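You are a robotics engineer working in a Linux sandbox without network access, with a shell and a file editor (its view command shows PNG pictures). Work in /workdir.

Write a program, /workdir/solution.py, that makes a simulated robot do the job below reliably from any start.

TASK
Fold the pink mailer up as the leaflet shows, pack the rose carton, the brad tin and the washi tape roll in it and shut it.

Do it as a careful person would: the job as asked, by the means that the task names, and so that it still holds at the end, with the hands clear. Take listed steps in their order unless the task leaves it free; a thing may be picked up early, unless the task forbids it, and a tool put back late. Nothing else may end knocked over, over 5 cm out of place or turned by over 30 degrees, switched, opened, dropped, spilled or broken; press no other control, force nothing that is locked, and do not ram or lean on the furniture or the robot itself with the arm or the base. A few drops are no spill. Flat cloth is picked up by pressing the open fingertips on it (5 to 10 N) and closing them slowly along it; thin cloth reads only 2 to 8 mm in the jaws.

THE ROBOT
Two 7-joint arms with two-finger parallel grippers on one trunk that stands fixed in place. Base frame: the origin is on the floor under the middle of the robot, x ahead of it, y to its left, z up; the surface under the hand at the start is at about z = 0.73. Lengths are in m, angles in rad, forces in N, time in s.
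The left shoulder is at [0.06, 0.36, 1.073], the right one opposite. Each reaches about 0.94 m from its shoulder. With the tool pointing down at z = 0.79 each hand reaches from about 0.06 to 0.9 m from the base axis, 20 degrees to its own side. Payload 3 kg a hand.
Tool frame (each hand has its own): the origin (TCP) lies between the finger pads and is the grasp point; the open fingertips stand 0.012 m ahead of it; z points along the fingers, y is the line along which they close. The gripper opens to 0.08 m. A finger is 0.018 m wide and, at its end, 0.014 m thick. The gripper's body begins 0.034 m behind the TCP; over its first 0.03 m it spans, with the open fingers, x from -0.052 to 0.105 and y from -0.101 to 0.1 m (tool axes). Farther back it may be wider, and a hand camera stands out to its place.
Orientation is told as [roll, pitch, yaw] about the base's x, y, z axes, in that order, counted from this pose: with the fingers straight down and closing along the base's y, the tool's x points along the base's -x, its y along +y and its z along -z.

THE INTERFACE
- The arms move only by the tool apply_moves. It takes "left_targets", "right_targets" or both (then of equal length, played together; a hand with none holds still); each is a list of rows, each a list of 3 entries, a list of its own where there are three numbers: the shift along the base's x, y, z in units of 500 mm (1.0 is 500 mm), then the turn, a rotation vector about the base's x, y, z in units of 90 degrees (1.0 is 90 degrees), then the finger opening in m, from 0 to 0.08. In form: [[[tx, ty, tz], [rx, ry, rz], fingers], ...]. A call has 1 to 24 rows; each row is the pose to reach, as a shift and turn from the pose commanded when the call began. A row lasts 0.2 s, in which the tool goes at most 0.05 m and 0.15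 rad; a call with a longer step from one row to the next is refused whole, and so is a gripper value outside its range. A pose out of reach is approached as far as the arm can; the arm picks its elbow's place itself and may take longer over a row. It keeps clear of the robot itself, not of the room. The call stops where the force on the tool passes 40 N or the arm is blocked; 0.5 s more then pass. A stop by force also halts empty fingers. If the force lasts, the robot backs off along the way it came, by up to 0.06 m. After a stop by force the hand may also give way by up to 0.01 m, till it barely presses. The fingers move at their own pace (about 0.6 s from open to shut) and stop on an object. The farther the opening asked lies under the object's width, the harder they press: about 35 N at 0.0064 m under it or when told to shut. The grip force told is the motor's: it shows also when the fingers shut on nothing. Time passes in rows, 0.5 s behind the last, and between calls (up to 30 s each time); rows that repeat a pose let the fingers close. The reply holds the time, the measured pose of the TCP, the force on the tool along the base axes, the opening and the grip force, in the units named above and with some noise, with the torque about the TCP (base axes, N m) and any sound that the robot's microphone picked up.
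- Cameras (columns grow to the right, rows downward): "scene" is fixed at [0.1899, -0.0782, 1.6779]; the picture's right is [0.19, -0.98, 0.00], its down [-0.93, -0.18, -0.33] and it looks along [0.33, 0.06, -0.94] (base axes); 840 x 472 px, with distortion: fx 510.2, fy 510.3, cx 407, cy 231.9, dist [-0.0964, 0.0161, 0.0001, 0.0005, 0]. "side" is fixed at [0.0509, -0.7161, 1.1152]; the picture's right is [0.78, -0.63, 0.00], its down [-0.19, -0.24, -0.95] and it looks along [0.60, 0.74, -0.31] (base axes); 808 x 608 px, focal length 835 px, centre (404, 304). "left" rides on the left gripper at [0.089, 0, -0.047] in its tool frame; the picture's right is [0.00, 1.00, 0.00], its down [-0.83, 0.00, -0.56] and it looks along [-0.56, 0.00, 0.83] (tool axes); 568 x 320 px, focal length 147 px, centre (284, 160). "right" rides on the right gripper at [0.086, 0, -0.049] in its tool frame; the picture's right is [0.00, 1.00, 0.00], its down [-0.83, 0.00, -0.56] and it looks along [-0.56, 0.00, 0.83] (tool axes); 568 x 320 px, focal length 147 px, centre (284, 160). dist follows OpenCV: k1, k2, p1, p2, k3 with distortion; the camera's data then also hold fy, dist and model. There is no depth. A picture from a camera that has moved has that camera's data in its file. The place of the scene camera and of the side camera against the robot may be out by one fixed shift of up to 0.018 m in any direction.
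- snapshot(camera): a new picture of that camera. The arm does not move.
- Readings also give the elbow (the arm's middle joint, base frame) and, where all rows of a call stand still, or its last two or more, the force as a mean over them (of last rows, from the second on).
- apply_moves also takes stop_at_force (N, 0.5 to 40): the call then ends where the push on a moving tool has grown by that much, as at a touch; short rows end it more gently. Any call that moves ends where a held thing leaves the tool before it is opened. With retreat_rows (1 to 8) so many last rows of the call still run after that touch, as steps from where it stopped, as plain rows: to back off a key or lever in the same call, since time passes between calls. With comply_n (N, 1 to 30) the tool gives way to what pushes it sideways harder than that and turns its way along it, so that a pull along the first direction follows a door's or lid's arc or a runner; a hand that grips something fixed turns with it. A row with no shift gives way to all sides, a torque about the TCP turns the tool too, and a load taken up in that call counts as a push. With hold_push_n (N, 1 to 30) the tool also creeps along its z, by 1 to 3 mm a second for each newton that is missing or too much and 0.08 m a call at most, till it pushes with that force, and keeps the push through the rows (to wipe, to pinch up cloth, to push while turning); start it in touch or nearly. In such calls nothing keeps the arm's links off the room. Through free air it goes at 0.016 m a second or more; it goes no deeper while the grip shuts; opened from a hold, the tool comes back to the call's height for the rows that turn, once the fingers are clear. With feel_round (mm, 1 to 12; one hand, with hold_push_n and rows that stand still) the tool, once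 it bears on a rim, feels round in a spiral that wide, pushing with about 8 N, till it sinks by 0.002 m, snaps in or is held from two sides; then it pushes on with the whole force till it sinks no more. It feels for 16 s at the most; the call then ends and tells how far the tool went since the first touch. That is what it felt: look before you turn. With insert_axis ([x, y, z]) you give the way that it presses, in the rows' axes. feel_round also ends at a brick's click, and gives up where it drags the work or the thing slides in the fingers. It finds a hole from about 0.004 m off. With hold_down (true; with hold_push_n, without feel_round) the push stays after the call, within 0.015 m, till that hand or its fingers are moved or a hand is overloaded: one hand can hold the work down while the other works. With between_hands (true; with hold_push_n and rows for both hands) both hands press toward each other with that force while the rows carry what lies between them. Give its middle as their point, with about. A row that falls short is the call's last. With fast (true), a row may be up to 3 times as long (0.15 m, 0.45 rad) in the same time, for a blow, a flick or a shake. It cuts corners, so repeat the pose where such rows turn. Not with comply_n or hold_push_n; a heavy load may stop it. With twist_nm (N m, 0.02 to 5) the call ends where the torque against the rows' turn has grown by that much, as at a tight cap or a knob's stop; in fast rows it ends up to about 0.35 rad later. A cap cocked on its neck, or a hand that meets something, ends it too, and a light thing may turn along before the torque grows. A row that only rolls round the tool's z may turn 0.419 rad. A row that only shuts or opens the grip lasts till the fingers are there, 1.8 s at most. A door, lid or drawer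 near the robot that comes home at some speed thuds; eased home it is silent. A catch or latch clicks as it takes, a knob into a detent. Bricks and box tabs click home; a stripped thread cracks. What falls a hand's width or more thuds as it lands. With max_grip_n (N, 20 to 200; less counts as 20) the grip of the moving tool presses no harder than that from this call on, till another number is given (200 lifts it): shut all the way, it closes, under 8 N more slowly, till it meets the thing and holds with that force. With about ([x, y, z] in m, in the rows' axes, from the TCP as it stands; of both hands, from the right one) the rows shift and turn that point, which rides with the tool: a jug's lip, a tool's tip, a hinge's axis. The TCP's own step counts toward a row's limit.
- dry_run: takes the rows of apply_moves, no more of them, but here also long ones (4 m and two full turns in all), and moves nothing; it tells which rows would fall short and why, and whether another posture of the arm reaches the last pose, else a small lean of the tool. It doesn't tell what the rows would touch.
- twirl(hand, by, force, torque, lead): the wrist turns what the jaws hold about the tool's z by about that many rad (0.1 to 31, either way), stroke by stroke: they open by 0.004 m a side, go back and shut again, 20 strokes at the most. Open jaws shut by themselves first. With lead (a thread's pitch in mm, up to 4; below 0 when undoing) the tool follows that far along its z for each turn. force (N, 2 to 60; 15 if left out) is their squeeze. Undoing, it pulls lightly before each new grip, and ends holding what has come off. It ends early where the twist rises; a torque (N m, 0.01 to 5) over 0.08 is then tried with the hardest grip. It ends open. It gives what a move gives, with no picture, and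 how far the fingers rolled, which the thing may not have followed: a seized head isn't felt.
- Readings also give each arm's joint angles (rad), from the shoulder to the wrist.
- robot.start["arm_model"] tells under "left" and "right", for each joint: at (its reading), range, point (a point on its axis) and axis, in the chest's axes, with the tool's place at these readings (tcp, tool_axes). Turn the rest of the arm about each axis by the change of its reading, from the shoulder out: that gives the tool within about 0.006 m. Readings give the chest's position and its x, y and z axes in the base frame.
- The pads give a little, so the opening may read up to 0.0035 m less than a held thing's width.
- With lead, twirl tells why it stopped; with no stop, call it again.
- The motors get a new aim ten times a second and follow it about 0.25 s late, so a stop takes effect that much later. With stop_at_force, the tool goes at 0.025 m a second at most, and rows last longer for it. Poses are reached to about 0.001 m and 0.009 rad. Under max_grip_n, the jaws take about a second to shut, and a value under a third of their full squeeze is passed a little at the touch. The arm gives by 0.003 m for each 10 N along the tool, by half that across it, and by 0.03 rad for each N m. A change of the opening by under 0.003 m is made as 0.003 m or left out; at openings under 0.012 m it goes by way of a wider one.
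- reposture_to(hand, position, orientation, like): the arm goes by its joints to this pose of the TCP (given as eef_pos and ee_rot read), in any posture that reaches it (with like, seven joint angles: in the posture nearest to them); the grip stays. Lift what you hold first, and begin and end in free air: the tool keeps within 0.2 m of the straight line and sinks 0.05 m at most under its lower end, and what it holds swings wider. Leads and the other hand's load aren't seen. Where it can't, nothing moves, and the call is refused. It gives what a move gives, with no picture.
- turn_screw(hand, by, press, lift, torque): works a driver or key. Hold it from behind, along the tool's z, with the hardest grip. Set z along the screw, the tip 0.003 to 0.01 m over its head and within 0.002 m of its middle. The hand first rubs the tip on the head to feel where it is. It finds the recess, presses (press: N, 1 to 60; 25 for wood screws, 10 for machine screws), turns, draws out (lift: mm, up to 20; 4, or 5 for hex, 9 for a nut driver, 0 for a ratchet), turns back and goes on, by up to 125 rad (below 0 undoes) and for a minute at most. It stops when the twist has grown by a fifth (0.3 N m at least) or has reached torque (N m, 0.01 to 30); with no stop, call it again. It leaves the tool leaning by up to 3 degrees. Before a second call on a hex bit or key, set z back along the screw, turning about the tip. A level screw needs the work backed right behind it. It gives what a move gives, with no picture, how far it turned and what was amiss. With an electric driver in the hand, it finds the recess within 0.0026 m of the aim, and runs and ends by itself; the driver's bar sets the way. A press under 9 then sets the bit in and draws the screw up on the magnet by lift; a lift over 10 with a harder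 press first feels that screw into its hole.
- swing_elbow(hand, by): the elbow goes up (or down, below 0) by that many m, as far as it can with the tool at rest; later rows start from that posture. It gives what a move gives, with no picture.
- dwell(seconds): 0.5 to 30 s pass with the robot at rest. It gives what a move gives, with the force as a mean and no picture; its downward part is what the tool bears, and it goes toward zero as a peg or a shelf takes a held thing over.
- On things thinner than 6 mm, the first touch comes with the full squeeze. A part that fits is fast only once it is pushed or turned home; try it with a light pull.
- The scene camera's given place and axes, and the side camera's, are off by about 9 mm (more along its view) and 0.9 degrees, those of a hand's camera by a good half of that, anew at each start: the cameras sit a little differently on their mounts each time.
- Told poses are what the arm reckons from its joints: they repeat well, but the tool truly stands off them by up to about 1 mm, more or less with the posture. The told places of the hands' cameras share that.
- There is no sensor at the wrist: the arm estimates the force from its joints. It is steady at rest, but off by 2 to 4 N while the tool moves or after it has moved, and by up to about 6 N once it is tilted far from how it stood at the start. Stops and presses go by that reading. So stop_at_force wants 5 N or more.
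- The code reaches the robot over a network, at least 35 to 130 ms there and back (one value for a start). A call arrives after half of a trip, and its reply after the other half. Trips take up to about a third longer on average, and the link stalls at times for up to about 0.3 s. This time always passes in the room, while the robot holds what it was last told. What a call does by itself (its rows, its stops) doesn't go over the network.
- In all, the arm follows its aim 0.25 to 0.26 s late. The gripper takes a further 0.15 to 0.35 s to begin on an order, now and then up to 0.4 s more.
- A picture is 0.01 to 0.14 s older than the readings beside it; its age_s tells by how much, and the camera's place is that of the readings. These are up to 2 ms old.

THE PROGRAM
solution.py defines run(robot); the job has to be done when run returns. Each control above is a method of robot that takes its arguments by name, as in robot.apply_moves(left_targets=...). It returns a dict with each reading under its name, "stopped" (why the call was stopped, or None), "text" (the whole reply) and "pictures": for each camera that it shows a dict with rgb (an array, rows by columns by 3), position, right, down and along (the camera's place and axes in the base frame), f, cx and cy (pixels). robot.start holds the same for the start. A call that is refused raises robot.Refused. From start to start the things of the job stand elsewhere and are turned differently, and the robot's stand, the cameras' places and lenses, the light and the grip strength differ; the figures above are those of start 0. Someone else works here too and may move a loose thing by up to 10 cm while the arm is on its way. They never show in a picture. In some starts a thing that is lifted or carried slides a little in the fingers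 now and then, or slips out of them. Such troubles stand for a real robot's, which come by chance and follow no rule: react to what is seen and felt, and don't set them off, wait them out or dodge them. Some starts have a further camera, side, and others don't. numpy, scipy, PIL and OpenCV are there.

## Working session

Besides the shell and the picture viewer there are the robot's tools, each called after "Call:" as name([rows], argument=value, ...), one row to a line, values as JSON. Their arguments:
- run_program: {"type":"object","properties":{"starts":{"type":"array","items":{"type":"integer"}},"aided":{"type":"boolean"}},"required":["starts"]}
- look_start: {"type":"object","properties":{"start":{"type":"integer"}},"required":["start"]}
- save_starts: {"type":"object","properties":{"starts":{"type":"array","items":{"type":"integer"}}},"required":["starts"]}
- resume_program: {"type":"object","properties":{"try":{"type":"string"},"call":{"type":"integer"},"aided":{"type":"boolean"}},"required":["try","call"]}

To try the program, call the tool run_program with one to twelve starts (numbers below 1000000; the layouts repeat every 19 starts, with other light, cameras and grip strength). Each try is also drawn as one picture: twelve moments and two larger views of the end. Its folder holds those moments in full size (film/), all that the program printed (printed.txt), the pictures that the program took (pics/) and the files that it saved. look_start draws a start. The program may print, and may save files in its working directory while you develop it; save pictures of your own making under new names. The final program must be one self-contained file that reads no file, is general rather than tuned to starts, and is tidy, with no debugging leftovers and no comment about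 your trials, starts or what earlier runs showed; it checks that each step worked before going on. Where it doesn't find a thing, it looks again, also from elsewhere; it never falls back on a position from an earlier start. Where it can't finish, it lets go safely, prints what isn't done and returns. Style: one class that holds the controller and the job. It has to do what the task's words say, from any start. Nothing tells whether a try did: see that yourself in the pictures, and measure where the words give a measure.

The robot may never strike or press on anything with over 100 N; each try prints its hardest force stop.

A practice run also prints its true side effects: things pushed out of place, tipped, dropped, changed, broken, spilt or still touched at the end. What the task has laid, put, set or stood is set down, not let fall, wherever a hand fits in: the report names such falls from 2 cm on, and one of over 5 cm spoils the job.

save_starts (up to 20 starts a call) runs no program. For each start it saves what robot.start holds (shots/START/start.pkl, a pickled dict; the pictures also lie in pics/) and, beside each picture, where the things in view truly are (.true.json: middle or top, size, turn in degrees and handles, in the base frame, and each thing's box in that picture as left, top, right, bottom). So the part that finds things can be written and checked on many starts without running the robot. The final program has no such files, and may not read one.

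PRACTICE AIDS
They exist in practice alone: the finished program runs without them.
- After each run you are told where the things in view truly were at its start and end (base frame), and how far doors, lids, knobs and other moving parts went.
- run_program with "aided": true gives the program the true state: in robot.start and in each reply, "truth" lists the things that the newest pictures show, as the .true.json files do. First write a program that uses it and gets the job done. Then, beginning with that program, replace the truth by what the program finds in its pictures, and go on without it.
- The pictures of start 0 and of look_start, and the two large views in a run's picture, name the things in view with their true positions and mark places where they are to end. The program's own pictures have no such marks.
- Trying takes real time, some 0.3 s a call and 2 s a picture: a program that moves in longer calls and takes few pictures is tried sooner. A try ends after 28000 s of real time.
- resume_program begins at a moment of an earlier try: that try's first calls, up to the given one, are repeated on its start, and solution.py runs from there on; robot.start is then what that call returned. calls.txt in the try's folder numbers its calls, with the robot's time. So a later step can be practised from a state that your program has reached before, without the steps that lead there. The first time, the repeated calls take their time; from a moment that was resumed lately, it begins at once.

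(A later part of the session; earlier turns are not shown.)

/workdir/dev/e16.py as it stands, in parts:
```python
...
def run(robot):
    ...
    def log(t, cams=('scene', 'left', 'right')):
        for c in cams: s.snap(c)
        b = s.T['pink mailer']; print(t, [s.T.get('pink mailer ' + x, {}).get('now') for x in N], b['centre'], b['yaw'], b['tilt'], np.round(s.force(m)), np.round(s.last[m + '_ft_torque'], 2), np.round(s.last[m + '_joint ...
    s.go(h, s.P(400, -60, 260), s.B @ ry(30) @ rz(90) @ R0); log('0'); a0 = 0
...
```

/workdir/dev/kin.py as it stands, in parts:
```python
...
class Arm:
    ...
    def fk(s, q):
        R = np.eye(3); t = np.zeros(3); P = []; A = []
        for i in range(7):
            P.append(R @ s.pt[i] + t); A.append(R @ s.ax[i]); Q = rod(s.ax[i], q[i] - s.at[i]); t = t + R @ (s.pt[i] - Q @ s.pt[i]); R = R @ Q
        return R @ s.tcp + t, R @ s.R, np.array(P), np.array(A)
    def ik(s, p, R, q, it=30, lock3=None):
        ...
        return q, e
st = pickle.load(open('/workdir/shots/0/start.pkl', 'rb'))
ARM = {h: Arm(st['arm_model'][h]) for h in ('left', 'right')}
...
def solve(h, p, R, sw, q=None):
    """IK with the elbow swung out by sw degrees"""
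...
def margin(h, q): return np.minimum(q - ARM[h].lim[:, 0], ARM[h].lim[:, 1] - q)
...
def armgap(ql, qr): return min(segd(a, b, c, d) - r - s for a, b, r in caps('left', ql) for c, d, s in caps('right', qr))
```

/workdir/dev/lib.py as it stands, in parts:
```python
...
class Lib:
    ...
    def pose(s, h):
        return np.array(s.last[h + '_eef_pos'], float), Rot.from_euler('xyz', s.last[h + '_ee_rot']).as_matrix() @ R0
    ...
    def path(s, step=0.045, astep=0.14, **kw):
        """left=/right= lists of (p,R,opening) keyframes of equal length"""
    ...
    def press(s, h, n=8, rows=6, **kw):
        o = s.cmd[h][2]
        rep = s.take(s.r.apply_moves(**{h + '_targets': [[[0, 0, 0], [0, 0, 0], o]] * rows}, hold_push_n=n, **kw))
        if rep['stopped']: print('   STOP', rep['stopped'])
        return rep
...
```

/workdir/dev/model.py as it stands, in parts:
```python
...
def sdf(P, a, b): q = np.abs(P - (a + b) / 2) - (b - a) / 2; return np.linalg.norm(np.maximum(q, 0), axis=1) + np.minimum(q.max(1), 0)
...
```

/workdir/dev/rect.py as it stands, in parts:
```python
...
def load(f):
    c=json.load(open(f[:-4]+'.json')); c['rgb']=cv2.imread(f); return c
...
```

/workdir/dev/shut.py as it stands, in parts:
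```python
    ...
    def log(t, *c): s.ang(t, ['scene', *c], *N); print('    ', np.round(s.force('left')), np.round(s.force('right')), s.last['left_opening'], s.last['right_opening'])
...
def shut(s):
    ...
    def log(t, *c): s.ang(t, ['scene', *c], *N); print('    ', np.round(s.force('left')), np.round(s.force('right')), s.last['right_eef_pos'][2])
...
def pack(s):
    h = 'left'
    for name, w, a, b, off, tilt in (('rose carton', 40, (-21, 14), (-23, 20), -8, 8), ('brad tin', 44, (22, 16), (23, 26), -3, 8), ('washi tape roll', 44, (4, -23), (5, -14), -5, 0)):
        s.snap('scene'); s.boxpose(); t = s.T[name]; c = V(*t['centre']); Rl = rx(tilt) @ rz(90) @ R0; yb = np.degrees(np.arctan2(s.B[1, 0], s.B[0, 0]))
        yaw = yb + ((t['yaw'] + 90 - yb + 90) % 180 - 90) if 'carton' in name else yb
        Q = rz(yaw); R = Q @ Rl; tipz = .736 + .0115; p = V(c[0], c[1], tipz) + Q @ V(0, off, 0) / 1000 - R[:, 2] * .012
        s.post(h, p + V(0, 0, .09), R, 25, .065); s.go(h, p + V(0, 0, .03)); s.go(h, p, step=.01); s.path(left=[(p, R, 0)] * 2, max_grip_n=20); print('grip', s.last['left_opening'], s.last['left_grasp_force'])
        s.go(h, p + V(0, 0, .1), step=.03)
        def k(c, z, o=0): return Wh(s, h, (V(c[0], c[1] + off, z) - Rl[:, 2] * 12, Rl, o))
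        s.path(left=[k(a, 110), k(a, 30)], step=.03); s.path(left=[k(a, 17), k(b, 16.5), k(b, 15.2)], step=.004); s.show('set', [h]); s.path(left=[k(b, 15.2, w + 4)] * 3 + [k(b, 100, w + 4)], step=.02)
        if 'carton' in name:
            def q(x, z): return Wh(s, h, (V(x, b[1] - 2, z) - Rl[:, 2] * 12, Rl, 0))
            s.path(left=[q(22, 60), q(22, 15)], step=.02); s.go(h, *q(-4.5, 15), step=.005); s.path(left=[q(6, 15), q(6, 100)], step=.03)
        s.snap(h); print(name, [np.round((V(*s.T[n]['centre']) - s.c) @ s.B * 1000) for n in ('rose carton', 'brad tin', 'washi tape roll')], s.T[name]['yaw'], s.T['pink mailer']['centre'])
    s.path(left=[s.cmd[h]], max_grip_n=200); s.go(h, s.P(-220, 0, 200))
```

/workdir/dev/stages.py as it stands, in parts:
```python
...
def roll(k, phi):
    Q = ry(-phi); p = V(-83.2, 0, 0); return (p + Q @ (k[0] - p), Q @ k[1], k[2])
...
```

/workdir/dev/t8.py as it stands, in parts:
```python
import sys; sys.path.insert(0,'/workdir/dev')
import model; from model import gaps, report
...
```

View /workdir/v/m.png

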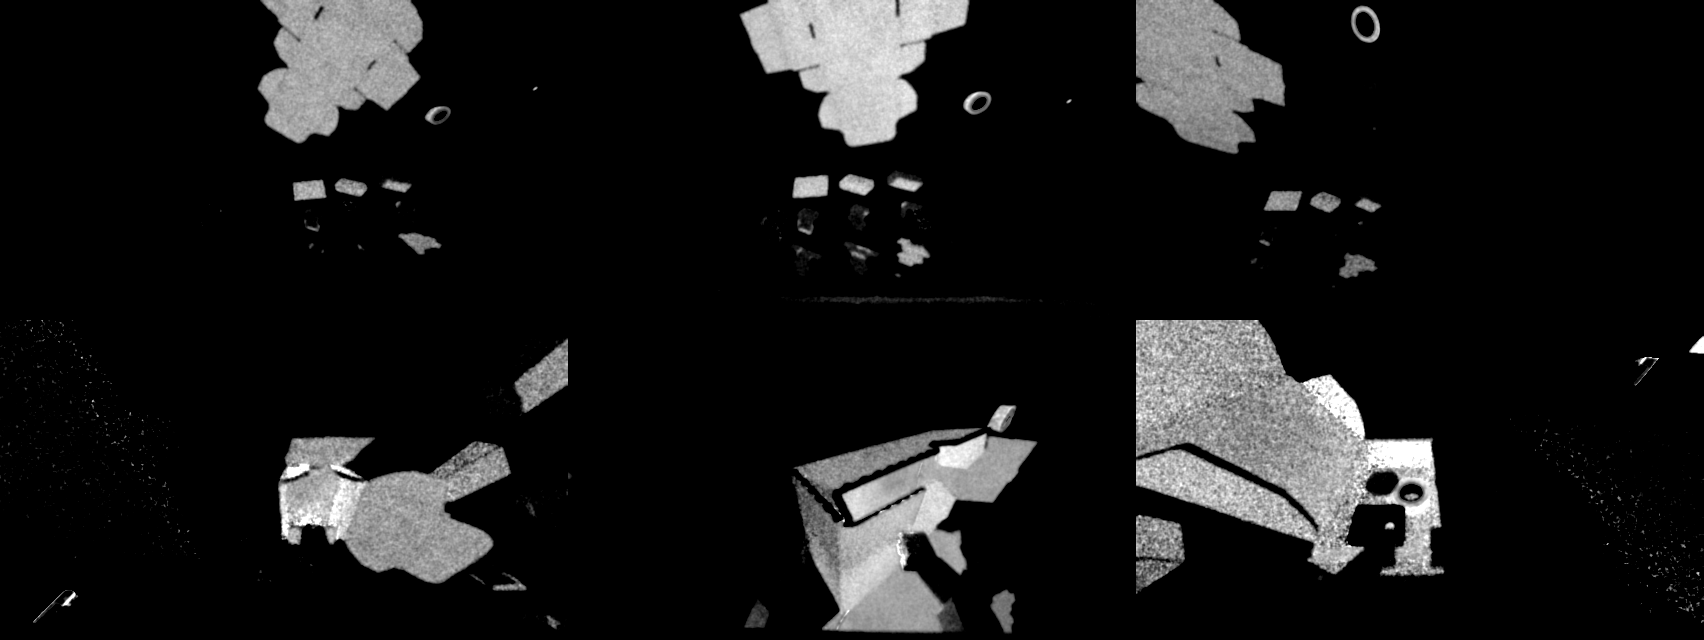

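```bash
mkdir -p /workdir/src && cd /workdir/src && cat > 1_geometry.py <<'E'
"""Fold the pink mailer as its leaflet shows, pack three things in it and shut it.

Lengths are in mm and angles in degrees. The world frame is the robot's base frame with z = 0 on the table.
The box frame has its origin under the middle of the mailer's floor, X to its right and Y toward its lid.
A pose is a tuple of the TCP's place, the tool's axes and the opening of the jaws.
"""
import re

import cv2
import numpy as np
from scipy.spatial.transform import Rotation

TABLE_HEIGHT = 0.73
HANDS = ('left', 'right')
SIDES = {-1: 'left', 1: 'right'}
DOWN = np.diag([-1., 1., -1.])
FLIP_X, FLIP_Y = np.diag([-1., 1., 1.]), np.diag([1., -1., 1.])
interp = np.interp


def vec(*values):
    return np.array(values, float)


def sin(degrees):
    return np.sin(np.radians(degrees))


def cos(degrees):
    return np.cos(np.radians(degrees))


def about(axis, degrees):
    cross = np.array([[0, -axis[2], axis[1]], [axis[2], 0, -axis[0]], [-axis[1], axis[0], 0]])
    return np.eye(3) + sin(degrees) * cross + (1 - cos(degrees)) * cross @ cross


def rx(degrees):
    return about((1, 0, 0), degrees)


def ry(degrees):
    return about((0, 1, 0), degrees)


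def rz(degrees):
    return about((0, 0, 1), degrees)


def turn_between(start, end):
    """The rotation vector, in rad, from one orientation to another."""
    return Rotation.from_matrix(end @ start.T).as_rotvec()


def wrap(degrees, period=360):
    return (degrees + period / 2) % period - period / 2


def sweep(start, end, step):
    """Evenly spaced values after start, up to end."""
    return list(np.linspace(start, end, int(abs(end - start) / step) + 2)[1:])


def touching(point, axes, spot, opening):
    """The pose that puts a spot of the hand, given in the tool frame, on a point."""
    return vec(*point) - axes @ vec(*spot), axes, opening


def shifted(pose, x=0., y=0., z=0.):
    return pose[0] + vec(x, y, z), pose[1], pose[2]


def drawn_back(pose, distance):
    return pose[0] - distance * pose[1][:, 2], pose[1], pose[2]


def jaws(pose, *openings):
    """The same pose with each of these openings."""
    return [(pose[0], pose[1], opening) for opening in openings]


def cut_pattern():
    """Each panel of the flat blank: its parent, a point on its crease, the way it extends, and its outline."""
    def flip(outline, x, y=1):
        return [(a * x, b * y) for a, b in outline]

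    ear = [(80, 53.5), (125, 54), (125, 87.5), (102, 102.5), (80, 102.5)]
    wing = [(72, 108), (85, 112), (97, 120), (107, 132), (114, 150), (114, 182), (72, 198)]
    tuck = [(69, 204), (69, 232), (63, 245), (50, 250)]
    inner = [(143, 47.5), (194, 45.5), (194, 8), (197, 8)]
    panels = {
        'floor': (None, None, None, [(-83.2, -51.5), (83.2, -51.5), (83.2, 51.5), (-83.2, 51.5)]),
        'front': ('floor', (0, -51.5), (0, -1), [(-80, -51.5), (-80, -104), (80, -104), (80, -51.5)]),
        'back': ('floor', (0, 51.5), (0, 1), [(-80, 51.5), (-80, 104.4), (80, 104.4), (80, 51.5)]),
        'lid': ('back', (0, 104.4), (0, 1), [(-72, 104.4), (-72, 204), (72, 204), (72, 104.4)]),
        'tuck': ('lid', (0, 204), (0, 1), tuck + flip(tuck, -1)[::-1]),
    }
    for side, name in SIDES.items():
        for part, parent, crease, outline in (
                ('front ear', 'front', 80, flip(ear, 1, -1)),
                ('back ear', 'back', 80, ear),
                ('wing', 'lid', 72, wing),
                ('outer', 'floor', 83.2, [(83.2, -50), (136.2, -50), (136.2, 50), (83.2, 50)]),
                ('top', f'{name} outer', 136.2, [(136.2, -49), (143, -48), (143, 48), (136.2, 49)]),
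                ('inner', f'{name} top', 143, inner + flip(inner, 1, -1)[::-1])):
            panels[f'{name} {part}'] = (parent, (side * crease, 0), (side, 0), flip(outline, side))
    return panels


PANELS = cut_pattern()
CARD = 3.
SIDE_CHAIN = (53, 6.8, 51)
LID_CHAIN = (53, 99.6, 46)
THINGS = {'rose carton': (54, 40, 21), 'brad tin': (44, 44, 20), 'washi tape roll': (44, 44, 20)}


def panel_frames(folds):
    """For each panel, the rotation and shift that take it from the flat blank to these fold angles."""
    frames = {'floor': (np.eye(3), np.zeros(3))}
    for name, (parent, crease, way, _) in PANELS.items():
        if parent:
            turn, pivot = about((way[1], -way[0], 0), folds.get(name, 0)), vec(*crease, CARD / 2)
            axes, shift = frames[parent]
            frames[name] = (axes @ turn, shift + axes @ (pivot - turn @ pivot))
    return frames


def on_panel(name, folds, point):
    axes, shift = panel_frames(folds)[name]
    return axes @ vec(*point) + shift


def chain_end(lengths, angles, tilt=90, below=0., squeeze=0.):
    """Where a fingertip bears on the end of a chain of panels, as (outward, up) from the chain's first crease.

    The finger leans by tilt; its tip lies so far below the card's end and presses into it by squeeze."""
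    point, heading = vec(0, CARD / 2), 0
    for length, angle in zip(lengths, angles):
        heading += angle
        point = point + length * vec(cos(heading), sin(heading))
    along, finger = vec(cos(heading), sin(heading)), max(heading, 90 - tilt)
    return point + CARD / 2 * vec(along[1], -along[0]) - below * vec(cos(finger), sin(finger)) - squeeze * along


E
cat > 2_control.py <<'E'
class MailerPacker:
    """Drives both arms, keeps track of the mailer in the cameras, and does the job step by step."""

    def __init__(self, robot):
        self.robot = robot
        self.reading = robot.start
        self.arms = robot.start['arm_model']
        self.chest = vec(*robot.start['chest position'])
        self.aim = {hand: self.measured(hand) for hand in HANDS}
        self.mounts = {camera: np.zeros(6) for camera in HANDS + ('scene',)}
        self.box = None
        self.folds = {name: 0. for name in PANELS if name != 'floor'}
        self.holder = None
        self.grip_box = None
        self.grip_angle = None
        self.pressing = None
        self.obstacles = None
        self.board = None
        self.pattern, self.rim = self.sample_pattern()

    # ------------------------------------------------------------------ arm control

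    def measured(self, hand):
        place = (vec(*self.reading[f'{hand}_eef_pos']) - vec(0, 0, TABLE_HEIGHT)) * 1000
        axes = Rotation.from_euler('xyz', self.reading[f'{hand}_ee_rot']).as_matrix() @ DOWN
        return place, axes, self.reading[f'{hand}_opening'] * 1000

    def force(self, hand):
        return vec(*self.reading[f'{hand}_ft_force'])

    def relax(self, *hands):
        """Note that these hands are now told to stay where they are."""
        for hand in hands:
            self.aim[hand] = self.measured(hand)[:2] + self.aim[hand][2:]

    def world(self, pose, side=1, box=None):
        """A pose in the box frame, mirrored for the box's left side, in the world frame."""
        x, y, yaw = self.box if box is None else box
        place, axes, opening = pose
        if side < 0:
            place, axes = FLIP_X @ place, FLIP_X @ axes @ FLIP_Y
        return vec(x, y, 0) + rz(yaw) @ place, rz(yaw) @ axes, opening

    def plan_rows(self, paths, step, turn_step):
        """Cut the hands' paths into rows that are short enough."""
        rows, last = [], {hand: self.aim[hand] for hand in paths}
        for poses in zip(*paths.values()):
            goal = dict(zip(paths, poses))
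            turns = {hand: turn_between(last[hand][1], goal[hand][1]) for hand in paths}
            count = max(int(max(np.linalg.norm(goal[hand][0] - last[hand][0]) / step,
                                np.degrees(np.linalg.norm(turns[hand])) / turn_step)) + 1 for hand in paths)
            for share in np.arange(1, count + 1) / count:
                rows.append({hand: (last[hand][0] + share * (goal[hand][0] - last[hand][0]),
                                    Rotation.from_rotvec(share * turns[hand]).as_matrix() @ last[hand][1],
                                    goal[hand][2]) for hand in paths})
            last = goal
        return rows

    def move(self, paths, step=45, turn_step=8, **options):
        """Take one or both hands through lists of world poses. Raises where an arm is stopped or falls short."""
        rows, resumed = self.plan_rows(paths, step, turn_step), 0
        while rows:
            batch = rows[:-(-len(rows) // -(-len(rows) // 24))]
            targets = {f'{hand}_targets': [
                [((row[hand][0] - self.aim[hand][0]) / 500).tolist(),
                 (turn_between(self.aim[hand][1], row[hand][1]) / (np.pi / 2)).tolist(),
                 float(np.clip(row[hand][2], 0, 80)) / 1000] for row in batch] for hand in batch[0]}
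            self.reading = self.robot.apply_moves(**targets, **options)
            self.aim.update(batch[-1])
            stopped = self.reading['stopped']
            if not stopped:
                rows = rows[len(batch):]
                if any(np.linalg.norm(self.measured(hand)[0] - self.aim[hand][0]) > 16 for hand in batch[0]):
                    raise RuntimeError('an arm fell short of its aim')
                continue
            wanted = dict(self.aim)
            self.relax(*HANDS)
            resumed += 1
            if 'left the tool' not in stopped or resumed > 8:
                raise RuntimeError(stopped)
            # Card that slides out from between the pads ends a call, and takes the push off both hands.
            row = re.search(r'row (\d+)', stopped)
            rest = rows[int(row.group(1)) - 1 if row else len(batch) - 1:]
            hands = [hand for hand in HANDS if hand != self.pressing]
            rows = self.plan_rows({hand: [r.get(hand, wanted[hand]) for r in rest] for hand in hands}, step, turn_step)

    def go(self, hand, poses, side=1, **options):
        """Take one hand through poses in the box frame."""
        self.move({hand: [self.world(pose, side) for pose in poses]}, **options)

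    def lift(self, hand, height, **options):
        self.move({hand: [shifted(self.aim[hand], z=height)]}, **options)

    def press_down(self, hand, newtons, reach, step=1.):
        """Lower a hand in small steps till it bears this force. Tells whether it does."""
        unloaded = self.force(hand)[2]
        for _ in range(int(reach / step)):
            self.lift(hand, -step)
            if self.force(hand)[2] - unloaded > newtons:
                return True
        return False

    def arm_at(self, hand, joints):
        """The TCP, the tool's axes, and a point and the axis of each joint, at these joint angles."""
        model = self.arms[hand]
        turn, shift, points, axes = np.eye(3), self.chest.copy(), [], []
        for point, axis, angle in zip(np.array(model['point']), np.array(model['axis']), joints - model['at']):
            axis = axis / np.linalg.norm(axis)
            points.append(turn @ point + shift)
            axes.append(turn @ axis)
            joint = about(axis, np.degrees(angle))
            shift, turn = shift + turn @ (point - joint @ point), turn @ joint
        tool = Rotation.from_matrix(np.transpose(model['tool_axes'])).as_matrix()
        return turn @ model['tcp'] + shift, turn @ tool, np.array(points), np.array(axes)

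    def elbow_swing(self, hand, joints):
        """How far the elbow is swung outward from above the line from shoulder to wrist."""
        points = self.arm_at(hand, joints)[2]
        line = (points[5] - points[0]) / np.linalg.norm(points[5] - points[0])
        up = vec(0, 0, 1) - line * line[2]
        out = np.cross(up, line) * (1 if hand == 'left' else -1)
        return np.degrees(np.arctan2((points[3] - points[0]) @ out, (points[3] - points[0]) @ up))

    def joints_for(self, hand, place, axes, swing):
        """Joint angles for a TCP pose in the base frame, with the elbow swung out, found from a plain posture."""
        joints = vec(.1, .4, 0, 2.2, 0, .6, 0)
        first_place, first_axes = self.arm_at(hand, joints)[:2]
        first_swing, turn = self.elbow_swing(hand, joints), turn_between(first_axes, axes)
        for share in np.arange(1, 9) / 8:
            goal_place = first_place + share * (place - first_place)
            goal_axes = Rotation.from_rotvec(share * turn).as_matrix() @ first_axes
            goal_swing = first_swing + min(1, 2 * share) * (swing - first_swing)
            for _ in range(25):
                tcp, tool, points, hinges = self.arm_at(hand, joints)
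                now = self.elbow_swing(hand, joints)
                error = np.r_[goal_place - tcp, .3 * turn_between(tool, goal_axes), .003 * (goal_swing - now)]
                if np.linalg.norm(error) < (3e-4 if share == 1 else 5e-3):
                    break
                slope = [30 * (self.elbow_swing(hand, joints + 1e-4 * unit) - now) for unit in np.eye(7)[:4]]
                jacobian = np.vstack([np.cross(hinges, tcp - points).T, .3 * hinges.T, slope + [0, 0, 0]])
                change = jacobian.T @ np.linalg.solve(jacobian @ jacobian.T + 1e-4 * np.eye(7), error)
                joints = joints + change * min(1, .3 / np.abs(change).max())
        middle = np.mean(self.arms[hand]['range'][6])
        joints[6] = middle + wrap(joints[6] - middle, 2 * np.pi)
        return joints

    def swing_to(self, hand, pose, swing=45):
        """Go through free air to a world pose, with the elbow out so that the forearms keep apart."""
        place = pose[0] / 1000 + vec(0, 0, TABLE_HEIGHT)
        try:
            self.reading = self.robot.reposture_to(
                hand=hand, position=place.tolist(),
                orientation=Rotation.from_matrix(pose[1] @ DOWN).as_euler('xyz').tolist(),
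                like=self.joints_for(hand, place, pose[1], swing).tolist())
        except self.robot.Refused as refusal:
            raise RuntimeError(str(refusal)) from None
        self.relax(hand)
        if self.reading['stopped']:
            self.relax(*HANDS)
            raise RuntimeError(self.reading['stopped'])
        self.move({hand: [pose]})

E
cat > 3_vision.py <<'E'
    # ------------------------------------------------------------------ pictures

    def picture(self, camera):
        """A new picture, with its camera's place, colour maps, and a mask of what the hands leave in view."""
        shot = self.robot.snapshot(camera=camera)['pictures'][camera]
        rgb = cv2.GaussianBlur(shot['rgb'].astype(np.float32), (0, 0), .7)
        red, green, blue = np.log(rgb + 8).transpose(2, 0, 1)
        view = {
            'camera': camera, 'rgb': rgb, 'warm': red - green, 'cool': blue - green,
            'place': (vec(*shot['position']) - vec(0, 0, TABLE_HEIGHT)) * 1000,
            'axes': np.array([shot['right'], shot['down'], shot['along']], float),
            'focal': vec(shot['f'], shot.get('fy', shot['f'])), 'middle': vec(shot['cx'], shot['cy']) - .5,
            'lens': shot.get('dist'), 'hands': {hand: self.measured(hand) for hand in HANDS},
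        }
        pinkness = np.minimum(view['warm'], .75 * view['warm'] + 2.5 * view['cool'])
        view['pink'] = np.clip((pinkness + .02) / .16, 0, 1) * (view['cool'] < .1 + .5 * view['warm'])
        view['rosy'] = rgb @ np.float32([1, -2.5, 1.5])
        view['open'] = self.hand_mask(view)
        return view

    def camera_pose(self, view, mounts=None):
        correction = (mounts or self.mounts)[view['camera']]
        axes = Rotation.from_rotvec(correction[3:], degrees=True).as_matrix() @ view['axes']
        return view['place'] + correction[:3] @ view['axes'], axes

    def project(self, view, points, mounts=None):
        """The pixels of world points, and their depths."""
        place, axes = self.camera_pose(view, mounts)
        local = (points - place) @ axes.T
        flat = local[..., :2] / np.maximum(local[..., 2:], 1)
        if view['lens'] is not None:
            k1, k2, _, _, k3 = view['lens']
            square = np.minimum((flat ** 2).sum(-1, keepdims=True), 1.5)
            flat = flat * (1 + k1 * square + k2 * square ** 2 + k3 * square ** 3)
        return view['middle'] + view['focal'] * flat, local[..., 2]

    @staticmethod
    def sample(image, pixels):
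        pixels = np.clip(pixels, -1e4, 1e4).astype(np.float32)
        return cv2.remap(image, pixels[..., 0], pixels[..., 1], cv2.INTER_LINEAR)

    def hand_mask(self, view):
        mask = np.ones(view['pink'].shape, np.float32)
        for hand, (place, axes, opening) in view['hands'].items():
            blocks = [((-34, -105, -100), (34, 105, -31))]
            for sign in (-1, 1):
                blocks += [((-12, sign * (opening / 2 - 3), -12), (12, sign * (opening / 2 + 20), 15)),
                           ((-14, sign * (opening / 2 - 3), -34), (14, sign * (opening / 2 + 30), -8))]
            if hand != view['camera']:
                blocks += [((-58, -55, -330), (55, 55, -56)), ((30, -22, -92), (115, 22, -36))]
            for low, high in blocks:
                points = np.stack(np.meshgrid(*np.linspace(low, high, 5).T), -1).reshape(-1, 3)
                pixels, depth = self.project(view, points @ axes.T + place)
                if (depth > 15).sum() > 2:
                    cv2.fillConvexPoly(mask, cv2.convexHull(pixels[depth > 15].astype(np.int32)), 0)
        return mask

    def from_above(self, view, key, middle, size, cell, height=0.):
        """One of a picture's maps on a level plane (rows along y, columns along x), and where it is seen."""
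        xs, ys = (middle[i] + cell * np.arange(-int(size[i] / 2 / cell), int(size[i] / 2 / cell) + 1) for i in (0, 1))
        grid = np.dstack([*np.meshgrid(xs, ys), np.full((len(ys), len(xs)), height)])
        pixels, depth = self.project(view, grid)
        return self.sample(view[key], pixels), (self.sample(view['open'], pixels) > .99) & (depth > 20), grid

    def vantage(self, hand, middle, apart=60, height=200, turn=0):
        """A pose from which a hand's camera looks in at a place from that hand's side."""
        sign = 1 if hand == 'left' else -1
        heading = rz(sign * (90 + turn))
        place = vec(middle[0], middle[1] + sign * apart, height) + heading @ vec(50, 0, 0)
        return place, heading @ ry(13) @ rz(180) @ DOWN, 80

    # ------------------------------------------------------------------ the mailer's model in pictures

    @staticmethod
    def sample_pattern():
        """A map of the flat blank by panel number, and points along the panels' rims with their outward normals."""
        pattern, rim = np.zeros((600, 600), np.uint8), []
        for number, (_, _, _, outline) in enumerate(PANELS.values()):
            corners = np.array(outline, float)
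            cv2.fillPoly(pattern, [np.round(corners + 300).astype(np.int32)], number + 1)
            way = np.sign(cv2.contourArea(corners.astype(np.float32), True))
            for start, end in zip(corners, np.roll(corners, -1, 0)):
                length = np.linalg.norm(end - start)
                normal, count = way * vec(end[1] - start[1], start[0] - end[0]) / length, int(length / 5) + 1
                rim += [(number, *(start + (end - start) * (i + .5) / count), *normal) for i in range(count)]
        rim = np.array(rim)
        numbers = rim[:, 0].astype(int)
        beyond = np.round(rim[:, 1:3] + 1.4 * rim[:, 3:5] + 300).astype(int)
        names = list(PANELS)
        joined = [other > 0 and (PANELS[names[own]][0] == names[other - 1] or PANELS[names[other - 1]][0] == names[own])
                  for own, other in zip(numbers, pattern[beyond[:, 1], beyond[:, 0]])]
        return pattern, {'panel': numbers, 'point': np.c_[rim[:, 1:3], np.full(len(rim), CARD / 2)],
                         'normal': np.c_[rim[:, 3:5], np.zeros(len(rim))], 'crease': np.array(joined)}

    @staticmethod
    def placed_panels(box, folds):
        frames, heading = panel_frames(folds).values(), rz(box[2])
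        return (np.array([heading @ axes for axes, _ in frames]),
                np.array([heading @ shift for _, shift in frames]) + vec(box[0], box[1], 0))

    def silhouette(self, view, panels, shrink=1):
        numbers = self.rim['panel']
        points = np.einsum('nij,nj->ni', panels[0][numbers], self.rim['point']) + panels[1][numbers]
        pixels, depth = self.project(view, points)
        pixels = (np.clip((pixels + .5) / shrink - .5, -2000, 2000) * 8).astype(np.int32)
        mask = np.zeros([size // shrink for size in view['pink'].shape], np.uint8)
        for number in range(len(PANELS)):
            outline = pixels[(numbers == number) & (depth > 10)]
            if len(outline) > 2:
                cv2.fillPoly(mask, [outline], 1, shift=3)
        return mask

    def search_shape(self, views, loose, stray):
        """Bring the model's silhouette over the pink of the pictures, by trying shifts and fold angles."""
        votes = [cv2.resize((2 * view['pink'] - 1) * view['open'], None, fx=.5, fy=.5, interpolation=cv2.INTER_AREA)
                 for view in views]
        expected = dict(self.folds)

        def score(box, folds):
            panels = self.placed_panels(box, folds)
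            cover = sum(vote[self.silhouette(view, panels, 2) > 0].sum() for view, vote in zip(views, votes))
            return cover - sum(.6 * abs(folds[name] - expected[name]) for name in loose)

        best = score(self.box, self.folds)
        for size in [size for size in (32, 16, 8, 4, 2) if size <= stray] or [0]:
            for _ in range(8 if size else 0):
                trials = [self.box + sign * size * step for step in np.diag([1, 1, .4]) for sign in (-1, 1)]
                scores = [score(box, self.folds) for box in trials]
                if max(scores) <= best:
                    break
                best, self.box = max(scores), trials[int(np.argmax(scores))]
            for name in loose if size <= 8 else ():
                angles = self.folds[name] + vec(-7, -3, 3, 7)
                if size in (8, 0) or size == stray:
                    angles = np.r_[angles, np.arange(-60 if name == 'lid' else 0, 116, 8)]
                for angle in angles:
                    trial = score(self.box, {**self.folds, name: angle})
                    if trial > best:
                        best, self.folds[name] = trial, angle

    def visible_rim(self, view, panels):
        """The rim points at which a picture should change from pink to something else."""
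        numbers, eye = self.rim['panel'], self.camera_pose(view)[0]
        eyes = np.einsum('nji,nj->ni', panels[0], eye - panels[1])
        sight = eyes[numbers] - self.rim['point']
        sight /= np.linalg.norm(sight, axis=1, keepdims=True)
        facing = np.sign(sight[:, 2:]) * vec(0, 0, 1)
        toward = (sight * self.rim['normal']).sum(1, keepdims=True)
        round_fold = self.rim['normal'] * np.abs(sight[:, 2:]) - facing * toward
        round_fold /= np.linalg.norm(round_fold, axis=1, keepdims=True) + 1e-9
        local = self.rim['point'] + CARD / 2 * np.where(self.rim['crease'][:, None], round_fold, facing)

        def placed(points):
            return np.einsum('nij,nj->ni', panels[0][numbers], points) + panels[1][numbers]

        points = placed(local)
        pixels, depth = self.project(view, points)
        tangent = self.project(view, placed(local + np.cross(vec(0, 0, 1), self.rim['normal'])))[0] - pixels
        outward = self.project(view, placed(local + self.rim['normal']))[0] - pixels
        normal = tangent[:, ::-1] * (1, -1) / (np.linalg.norm(tangent, axis=1, keepdims=True) + 1e-9)
        normal *= np.sign((normal * outward).sum(1, keepdims=True))
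        seen = (depth > 25) & (np.abs(sight[:, 2]) > .12)
        for offset in (-4, 4):
            seen &= self.sample(view['open'], (pixels + offset * normal)[None])[0] > .99
        for number, (axes, shift, own_eye) in enumerate(zip(*panels, eyes)):
            ray = (points - shift) @ axes - own_eye
            share = (CARD / 2 - own_eye[2]) / np.where(np.abs(ray[:, 2]) < 1e-6, 1e-6, ray[:, 2])
            cells = np.clip(own_eye[:2] + share[:, None] * ray[:, :2] + 300.5, 0, 599).astype(int)
            seen &= ~((numbers != number) & (share > 0) & ((1 - share) * depth > 2.5)
                      & (self.pattern[cells[:, 1], cells[:, 0]] == number + 1))
        mask = self.silhouette(view, panels)
        outline = self.sample(mask, (pixels + 3 * normal)[None])[0] == 0
        cut_face = ~self.rim['crease'] & (toward[:, 0] * CARD * view['focal'][0] > 1.2 * depth)
        keep = np.flatnonzero(seen & (outline | cut_face))
        return {'index': keep, 'local': local[keep], 'pixel': pixels[keep], 'normal': normal[keep],
                'weight': np.where(outline[keep], 1, .4)}

    def match_rim(self, view, panels, reach):
        """The visible rim points, each with the nearby place where the pink of the picture ends."""
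        rim = self.visible_rim(view, panels)
        if not len(rim['index']):
            return None
        steps = np.arange(-reach - 2, reach + 2.1, .5)
        lines = rim['pixel'][:, None] + steps[:, None] * rim['normal'][:, None]
        along = rim['normal'][:, None, ::-1] * (1, -1)
        pink, rosy = (np.mean([self.sample(view[key], lines + i * along) for i in (-1, 0, 1)], 0)
                      for key in ('pink', 'rosy'))
        drop = pink[:, :-8] - np.minimum(pink[:, 8:], pink[:, 6:-2])
        slope = rosy[:, 2:-6] - rosy[:, 6:-2]
        merit = np.clip(drop - .3, 0, .5) * np.clip(slope, 0, None) * np.exp(-.5 * (steps[4:-4] / reach) ** 2)
        best, each = np.clip(merit.argmax(1), 1, merit.shape[1] - 2), np.arange(len(merit))
        before, peak, after = (slope[each, best + i] for i in (-1, 0, 1))
        fine = np.clip((after - before) / np.maximum(2 * (2 * peak - before - after), 1e-3), -1.5, 1.5)
        rim['found'] = rim['pixel'] + (steps[4:-4][best] + .5 * fine)[:, None] * rim['normal']
        rim['matched'] = merit[each, best] > .5
        return rim

    def fit_model(self, views, slack, cameras=(), reaches=(8, 5, 3, 2, 2)):
        """Fit the mailer's place, the folds named in slack and these cameras' mounts to the edges in pictures.

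        Tells what share of the model's outline was found."""
        names = list(slack)

        def unpack(values):
            mounts = dict(zip(cameras, values[3 + len(names):].reshape(-1, 6)))
            return values[:3], {**self.folds, **dict(zip(names, values[3:]))}, {**self.mounts, **mounts}

        def misses(values):
            box, folds, mounts = unpack(values)
            axes, shifts = self.placed_panels(box, folds)
            parts = []
            for view, rim in matches:
                numbers = self.rim['panel'][rim['index']]
                points = np.einsum('nij,nj->ni', axes[numbers], rim['local']) + shifts[numbers]
                parts.append(((self.project(view, points, mounts)[0] - rim['found']) * rim['normal']).sum(1))
            return np.concatenate(parts)

        values = np.concatenate([self.box, [self.folds[name] for name in names], *(self.mounts[c] for c in cameras)])
        prior = np.r_[values[:3 + len(names)], np.zeros(6 * len(cameras))]
        spread = np.r_[5, 5, 3, list(slack.values()), [6, 6, 6, .7, .7, .7] * len(cameras)]
        for reach in reaches:
            panels = self.placed_panels(self.box, self.folds)
            matches = [(view, rim) for view in views for rim in [self.match_rim(view, panels, reach)] if rim]
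            if not matches:
                return 0.
            weight, matched = (np.concatenate([rim[key] for _, rim in matches]) for key in ('weight', 'matched'))
            miss = misses(values)
            jacobian = np.array([(misses(values + .05 * unit) - miss) / .05 for unit in np.eye(len(values))]).T
            change = np.zeros(len(values))
            for cut in reach * vec(1.5, 1, .8, .7):
                trust = .5 * weight * matched * np.clip(1 - ((miss + jacobian @ change) / cut) ** 2, 0, 1) ** 2
                change = -np.linalg.solve((jacobian.T * trust) @ jacobian + np.diag(spread ** -2.),
                                          (jacobian.T * trust) @ miss + (values - prior) / spread ** 2)
            values = values + change
            self.box, self.folds, self.mounts = unpack(values)
        return np.average(matched & (np.abs(miss + jacobian @ change) < 1.2), weights=weight)

    def look(self, *loose, stray=8):
        """Measure the mailer with both hands' cameras. The folds named may be far from what is expected."""
        views = [self.picture(hand) for hand in HANDS]
        before = self.box.copy(), dict(self.folds)
        for reach in (stray, 32):
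            self.box, self.folds = before[0].copy(), dict(before[1])
            self.search_shape(views, loose, reach)
            if self.fit_model(views, self.slack(loose)) > .5:
                return
        self.box, self.folds = before
        raise RuntimeError('the mailer is not seen as expected')

    def slack(self, loose):
        """How far each fold may be off: little while it is still flat or is locked in the box."""
        locked = [name for side, hand in SIDES.items() if self.latched(side) for name in self.folds
                  if name in ('front', 'back') or name.startswith(hand) and 'wing' not in name]
        return {name: 10 if name in loose else 1 if name in locked or abs(angle) < 3 else 4
                for name, angle in self.folds.items()}

    def latched(self, side):
        outer, top, inner = (self.folds[f'{SIDES[side]} {part}'] for part in ('outer', 'top', 'inner'))
        return abs(outer - 90) < 8 and top + inner > 160

    # ------------------------------------------------------------------ finding the blank and the free table

    def footprint(self, yaw, cell):
        half = int(290 / cell)
        mask = np.zeros((2 * half + 1, 2 * half + 1), np.float32)
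        for _, _, _, outline in PANELS.values():
            corners = np.array(outline) @ rz(yaw)[:2, :2].T / cell + half
            cv2.fillPoly(mask, [np.round(corners).astype(np.int32)], 1)
        return mask

    def match_blank(self, views):
        """The place of the flat blank in these pictures, or None."""
        layers = [self.from_above(view, 'pink', (550, -50), (900, 1400), 8, CARD) for view in views]
        pink, grid = np.max([layer * seen for layer, seen, _ in layers], 0), layers[0][2]
        best, box = .55, None
        for yaw in range(-270, 90, 5):
            shape = self.footprint(yaw, 8)
            kernel = (2 * shape - cv2.dilate(shape, np.ones((7, 7)))) / shape.sum()
            _, score, _, (column, row) = cv2.minMaxLoc(cv2.filter2D(pink, -1, kernel, borderType=cv2.BORDER_CONSTANT))
            if score > best:
                best, box = score, vec(*grid[row, column, :2], yaw)
        return box

    def find_blank(self):
        """Find the flat blank, and learn from pictures of it how the hands' cameras truly sit."""
        for middle in ((470, -130), (430, -250), (500, 0), (470, -130)):
            for hand in HANDS:
                self.swing_to(hand, self.vantage(hand, middle, 170, 300), 40)
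            views = [self.picture(camera) for camera in HANDS + ('scene',)]
            self.box = self.match_blank(views)
            if self.box is None:
                continue
            middle = self.world((vec(0, 45, 0), DOWN, 0))[0]
            middle[0] = np.clip(middle[0], 450, 540)
            for turn in (65, 0, -65):
                self.move({hand: [self.vantage(hand, middle, 130, 220, turn)] for hand in HANDS})
                views += [self.picture(hand) for hand in HANDS]
            self.mounts = {camera: np.zeros(6) for camera in self.mounts}
            self.search_shape(views[3:], (), 16)
            if self.fit_model(views, {}, tuple(self.mounts), (12, 8, 8, 5, 3, 2, 2)) > .75:
                self.map_table(views)
                return
        raise RuntimeError('the flat mailer was not found')

    def map_table(self, views):
        """Mark what is not bare table, by the vote of several pictures, and find the board with the things on it."""
        against, total, green = 0, 0, 0
        for view in views:
            warm, seen, grid = self.from_above(view, 'warm', (550, -100), (800, 1500), 5)
            cool, light = (self.from_above(view, key, (550, -100), (800, 1500), 5)[0] for key in ('cool', 'rgb'))
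            local = np.clip((grid - vec(*self.box[:2], 0)) @ rz(self.box[2]) + 300, 0, 599).astype(int)
            blank, around = (cv2.dilate(self.pattern, np.ones((size, size)))[local[..., 1], local[..., 0]] > 0
                             for size in (25, 70))
            table, light = around & ~blank & seen, light.sum(2)
            if table.sum() < 100:
                continue
            warm, cool = warm - np.median(warm[table]), cool - np.median(cool[table])
            other = (np.hypot(warm, cool) > .16) | (light < .35 * np.median(light[table]))
            against, total, green = against + (other & seen & ~blank), total + seen, green + (seen & (warm < -.2))
        self.obstacles = cv2.medianBlur((against > .55 * total).astype(np.uint8), 3), grid
        count, _, stats, middles = cv2.connectedComponentsWithStats((green > .5 * total).astype(np.uint8))
        if count > 1:
            self.board = grid[0, 0, :2] + 5 * middles[1 + stats[1:, cv2.CC_STAT_AREA].argmax()]

    def free_spot(self, wish, near, far, left, right):
        """The place nearest to the wish that has so much bare table before, behind, left and right of it."""
        blocked, grid = self.obstacles
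        kernel = np.ones(((left + right) // 5 + 1, (near + far) // 5 + 1), np.float32)
        crowding = cv2.filter2D(blocked.astype(np.float32), -1, kernel, anchor=(near // 5, right // 5))
        offset = grid[..., :2] - wish
        cost = 4 * crowding + np.hypot(2 * offset[..., 0], offset[..., 1])
        cost[np.abs(grid[..., 1] - self.box[1]) > 300] = np.inf
        return grid[np.unravel_index(cost.argmin(), cost.shape)][:2]

E
```

```text
(no output)
```

```bash
cd /workdir/src && cat > 4_things.py <<'E'
    # ------------------------------------------------------------------ finding the three things

    def spot_things(self, view, middle, size, floor, names=tuple(THINGS)):
        """The places and headings of those of the things that a picture shows standing at this height."""
        cell, half = 1.5, 25
        rgb, seen, grid = self.from_above(view, 'rgb', middle, (size, size), cell, floor + 20.5)
        colour = np.log(rgb + 8)
        warm, cool, light = colour[..., 0] - colour[..., 1], colour[..., 2] - colour[..., 1], colour.mean(2)
        slopes = [cv2.Sobel(cv2.GaussianBlur(colour, (0, 0), .7), -1, *order) / 8 for order in ((1, 0), (0, 1))]
        inside = cv2.erode(seen.astype(np.uint8), np.ones((5, 5)))
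        x, y = np.meshgrid(*[cell * np.arange(-half, half + 1)] * 2)
        radius, bearing = np.hypot(x, y), np.degrees(np.arctan2(y, x))

        def edges(heading):
            strength = np.linalg.norm(slopes[0] * cos(heading) + slopes[1] * sin(heading), axis=2)
            return inside * strength / (strength + .08)

        def mean_under(image, shape):
            return cv2.filter2D(image.astype(np.float32), -1, (shape / shape.sum()).astype(np.float32),
                                borderType=cv2.BORDER_CONSTANT)

        def line(distance):
            return np.exp(-.5 * distance ** 2)

        ring = np.mean([mean_under(edges(heading), line(radius - 22) * (np.abs(wrap(bearing - heading, 180)) < 11.25))
                        for heading in np.arange(0, 180, 22.5)], 0)
        purple = seen & (cool > .12) & (cool > .7 * warm) & (warm > -.05)
        plain = seen & (np.abs(warm) < .17) & (cool < .12) & (cool > -.3)
        bright = plain * np.clip((light - np.median(light[seen])) / .3 + .8, 0, 1)
        scores = {'washi tape roll': [(0, ring * mean_under(purple, line(radius - 19.5)))],
                  'brad tin': [(0, ring * mean_under(plain, radius < 19))], 'rose carton': []}
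        for yaw in range(0, 180, 5):
            along, across = np.abs(x * cos(yaw) + y * sin(yaw)), np.abs(y * cos(yaw) - x * sin(yaw))
            outline = (mean_under(edges(yaw), line(along - 27) * (across < 19))
                       + mean_under(edges(yaw + 90), line(across - 20) * (along < 26))) / 2
            border = (along < 25) & (across < 18) & ((along > 21) | (across > 14))
            scores['rose carton'].append((yaw, outline * mean_under(bright, border)))
        found, free = {}, np.ones(seen.shape)
        for name in ('washi tape roll', 'rose carton', 'brad tin'):
            yaw, score = max(scores[name], key=lambda pair: (pair[1] * free).max())
            score = score * free
            if score.max() > .25:
                place = grid[np.unravel_index(score.argmax(), score.shape)]
                distance = np.linalg.norm(grid - place, axis=2)
                peak = np.clip(score - .85 * score.max(), 0, None) * (distance < 4)
                found[name] = vec(*np.tensordot(peak, grid[..., :2], 2) / peak.sum(), yaw)
                free = free * (distance > 34)
        return {name: place for name, place in found.items() if name in names}

E
cat > 5_fold.py <<'E'
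    # ------------------------------------------------------------------ moves that several steps share

    def stand_back(self, hand, height=200):
        """Take a free hand up and out to where its camera sees the whole mailer."""
        if self.aim[hand][0][2] < 160:
            self.lift(hand, 165 - self.aim[hand][0][2])
        self.swing_to(hand, self.vantage(hand, self.box, height=height), 40)

    def pin_down(self, hand, pose, newtons, side=1):
        """Set the fingertips down at a pose and press."""
        self.go(hand, [shifted(pose, z=40), shifted(pose, z=12)], side, step=30)
        self.go(hand, [shifted(pose, z=-newtons / 10)], side, step=4)
        if not self.press_down(hand, newtons * .75, 10):
            raise RuntimeError('the fingertips found nothing to press on')

    def let_up(self, hand):
        self.pressing = None
        self.relax(hand)
        self.lift(hand, 12, step=4)

    def pinch(self, hand, pose, side=1):
        """Close the jaws on card in steps, and make sure that it is between them."""
        self.go(hand, jaws(pose, *np.arange(pose[2] - 13, 5, -13), 0, 0, 0), side)
        if not 1.5 < self.measured(hand)[2] < 6:
            raise RuntimeError('the jaws did not close on the card')

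    @staticmethod
    def front_grip(angle, opening=0):
        """The grip near the front wall's end that leaves the box's right side free."""
        return on_panel('front', {'front': angle}, (-55, -94.5, CARD / 2)), rx(90 - angle) @ ry(-28) @ DOWN, opening

    def move_holder(self, poses, **options):
        self.move({SIDES[-self.holder]: [self.world(pose, self.holder, self.grip_box) for pose in poses]}, **options)

    def lean_front(self, angle):
        self.move_holder([self.front_grip(a) for a in sweep(self.grip_angle, angle, 4)])
        self.folds['front'] = self.grip_angle = angle

    def hold_front(self, side):
        """Take the front wall with the hand that does not work on this side."""
        hand = SIDES[-side]
        if self.holder == side and self.measured(hand)[2] > 1.5:
            return
        if self.holder:
            self.stand_back(self.release_front())
        above = drawn_back(self.front_grip(self.folds['front'], 40), 70)
        self.swing_to(hand, self.world(shifted(above, z=20), side), 55)
        self.look('front')
        grip = self.front_grip(self.folds['front'], 40)
        self.go(hand, [drawn_back(grip, 70), grip], side, step=25)
        self.pinch(hand, grip, side)
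        self.holder, self.grip_box, self.grip_angle = side, self.box.copy(), self.folds['front']

    def release_front(self):
        """Let go of the front wall where it will rest, and tell which hand is free now."""
        if not any(self.latched(side) for side in SIDES):
            self.lean_front(74)
        grip = self.front_grip(self.grip_angle, 30)
        self.move_holder([grip] * 3 + [shifted(grip, y=-15, z=55), (vec(-130, -60, 190), DOWN, 30)], step=30)
        hand, self.holder = SIDES[-self.holder], None
        return hand

    def carry(self, spot, yaw=-90):
        """Slide the mailer by its front wall to a spot, the free hand keeping it in view."""
        start, held, worker = self.box.copy(), self.grip_box.copy(), SIDES[self.holder]
        way = vec(*spot, yaw) - start
        if np.abs(way).max() > 4:
            paths = {hand: [] for hand in HANDS}
            for share in sweep(0, 1, 1 / max(np.hypot(*way[:2]) / 25, abs(way[2]) / 5)):
                self.box = start + share * way
                self.grip_box = self.box + rz(share * way[2]) @ (held - start)
                paths[SIDES[-self.holder]].append(self.world(self.front_grip(self.grip_angle), self.holder, self.grip_box))
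                paths[worker].append(self.vantage(worker, self.box))
            self.move(paths)
        self.look()

    def present(self, side, angle, room):
        """Hold the mailer, its front wall at this angle, where a hand has so much room beside this side."""
        self.hold_front(side)
        self.lean_front(angle)
        other = 215 if self.folds[f'{SIDES[-side]} outer'] < 30 else 200
        left, right = (other, room) if side > 0 else (room, other)
        self.carry(self.free_spot((495, -60), 75, 165, left, right))

    # ------------------------------------------------------------------ folding

    def blank_spot(self):
        return vec(*self.free_spot((475, -60), 95, 225, 180, 375), -180)

    def blank_in_place(self):
        return np.all(np.abs(self.box - self.blank_spot()) < (10, 8, 5))

    def turn_blank(self):
        """Press both fingertips on the floor panel and slide the blank round, till its lid lies to the right."""
        self.box[2] = -180 - wrap(-180 - self.box[2])
        goal = self.blank_spot()
        turning = self.free_spot(goal[:2], 80, 285, 255, 265) if abs(goal[2] - self.box[2]) > 15 else goal[:2]
        self.swing_to('left', self.vantage('left', (goal[0], max(goal[1], turning[1], self.box[1])), 150), 40)
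        axes = rz(90 - (goal[2] - self.box[2]) / 2) @ DOWN
        self.swing_to('right', (vec(*self.box[:2], 150), axes, 80), 40)
        self.look()
        start = self.box.copy()
        self.move({'right': [(vec(*start[:2], 150), axes, 80)]})
        self.pin_down('right', (vec(0, 0, CARD + 12), rz(-start[2]) @ axes, 80), 10)
        height, stops = self.aim['right'][0][2], [vec(*turning, start[2]), vec(*turning, goal[2]), goal]
        self.move({'right': [(vec(x, y, height), rz(yaw - start[2]) @ axes, 80) for x, y, yaw in stops]},
                  step=15, turn_step=5)
        self.box = goal
        self.let_up('right')
        for hand in HANDS:
            self.stand_back(hand)
        self.look(stray=32)

    def raise_front(self):
        """Lift the front wall's edge by friction, get a finger behind it and bend it well past upright."""
        def by_edge(out, up):
            return touching((45, -51.5 - out, up), rx(-1) @ rz(180) @ DOWN, (0, -29, 12), 30)

        def by_face(out, up, tilt=0):
            return touching((35, -51.5 - out, up), rx(tilt) @ rz(90) @ DOWN, (-9, 0, 12), 30)

        def pushing(angle):
            tilt = interp(angle, (25, 60, 90, 140), (0, 15, 22, 22))
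            return by_face(*chain_end([52.5], [angle], tilt, interp(angle, (15, 65, 140), (9, 10, 7))), tilt)

        def hold():
            return touching((-15, 29, CARD), rx(-17) @ rz(-90) @ DOWN, (8, 0, 11.5), 80)

        self.swing_to('left', self.world(by_edge(90, 130)), 35)
        self.swing_to('right', self.world(shifted(hold(), y=30, z=120)))
        self.look('front')
        self.pin_down('right', hold(), 18)
        if self.folds['front'] < 12:
            self.go('left', [by_edge(70, 120), by_edge(60, 20)])
            self.go('left', [by_edge(60, -.2)], step=4)
            arc = [by_edge(*chain_end([50], [angle], 0)) for angle in sweep(0, 52, 3)]
            self.go('left', [by_edge(50, -.2)], step=2)
            self.go('left', arc + [by_edge(48, 47), by_edge(70, 50)])
        self.go('left', [by_face(75, 50), by_face(62, 20)])
        self.go('left', [by_face(58, 5), pushing(15)], step=4)
        self.go('left', [pushing(angle) for angle in sweep(15, 143, 4) + sweep(143, 60, 8)] + [by_face(50, 130)])
        self.let_up('right')
        self.folds['front'] = 71
        for hand in HANDS:
            self.stand_back(hand)
        self.look('front')

    def raise_back(self):
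        """Prop the lid up from its far end, then take it by a wing and bend the back wall well past upright."""
        def by_edge(out, up):
            return touching((20, 51.5 + out, up), DOWN, (0, -14, 12), 0)

        def by_face(out, up, tilt=0):
            return touching((20, 51.5 + out, up), rx(-tilt) @ rz(-90) @ DOWN, (-9, 0, 12), 20)

        def propping(angle):
            lid, tilt = interp(angle, (0, 10, 20, 40, 70), (6, 16, 25, 38, 54)), interp(angle, (0, 12), (0, 28))
            return by_face(*chain_end(LID_CHAIN, (angle, lid, lid / 4), tilt, interp(angle, (0, 20), (14, 16)),
                                      interp(angle, (0, 10, 25), (2, 1, 0))), tilt)

        def by_wing(back, lid, opening=0):
            axes, shift = panel_frames({'back': back, 'lid': lid})['lid']
            return axes @ vec(-98, 170, CARD / 2) + shift, axes @ rz(35) @ rx(90) @ rz(180), opening

        def watch_lid():
            self.move({'right': [self.vantage('right', self.world((vec(0, 130, 0), DOWN, 0))[0], height=230)]})
            self.look('back', 'lid')

        hold = touching((25, -27, CARD), rx(17) @ rz(90) @ DOWN, (8, 0, 11.5), 80)
        self.swing_to('right', self.world(by_edge(205, 170)))
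        self.swing_to('left', self.world(shifted(hold, y=-30, z=130)))
        self.look()
        self.pin_down('left', hold, 18)
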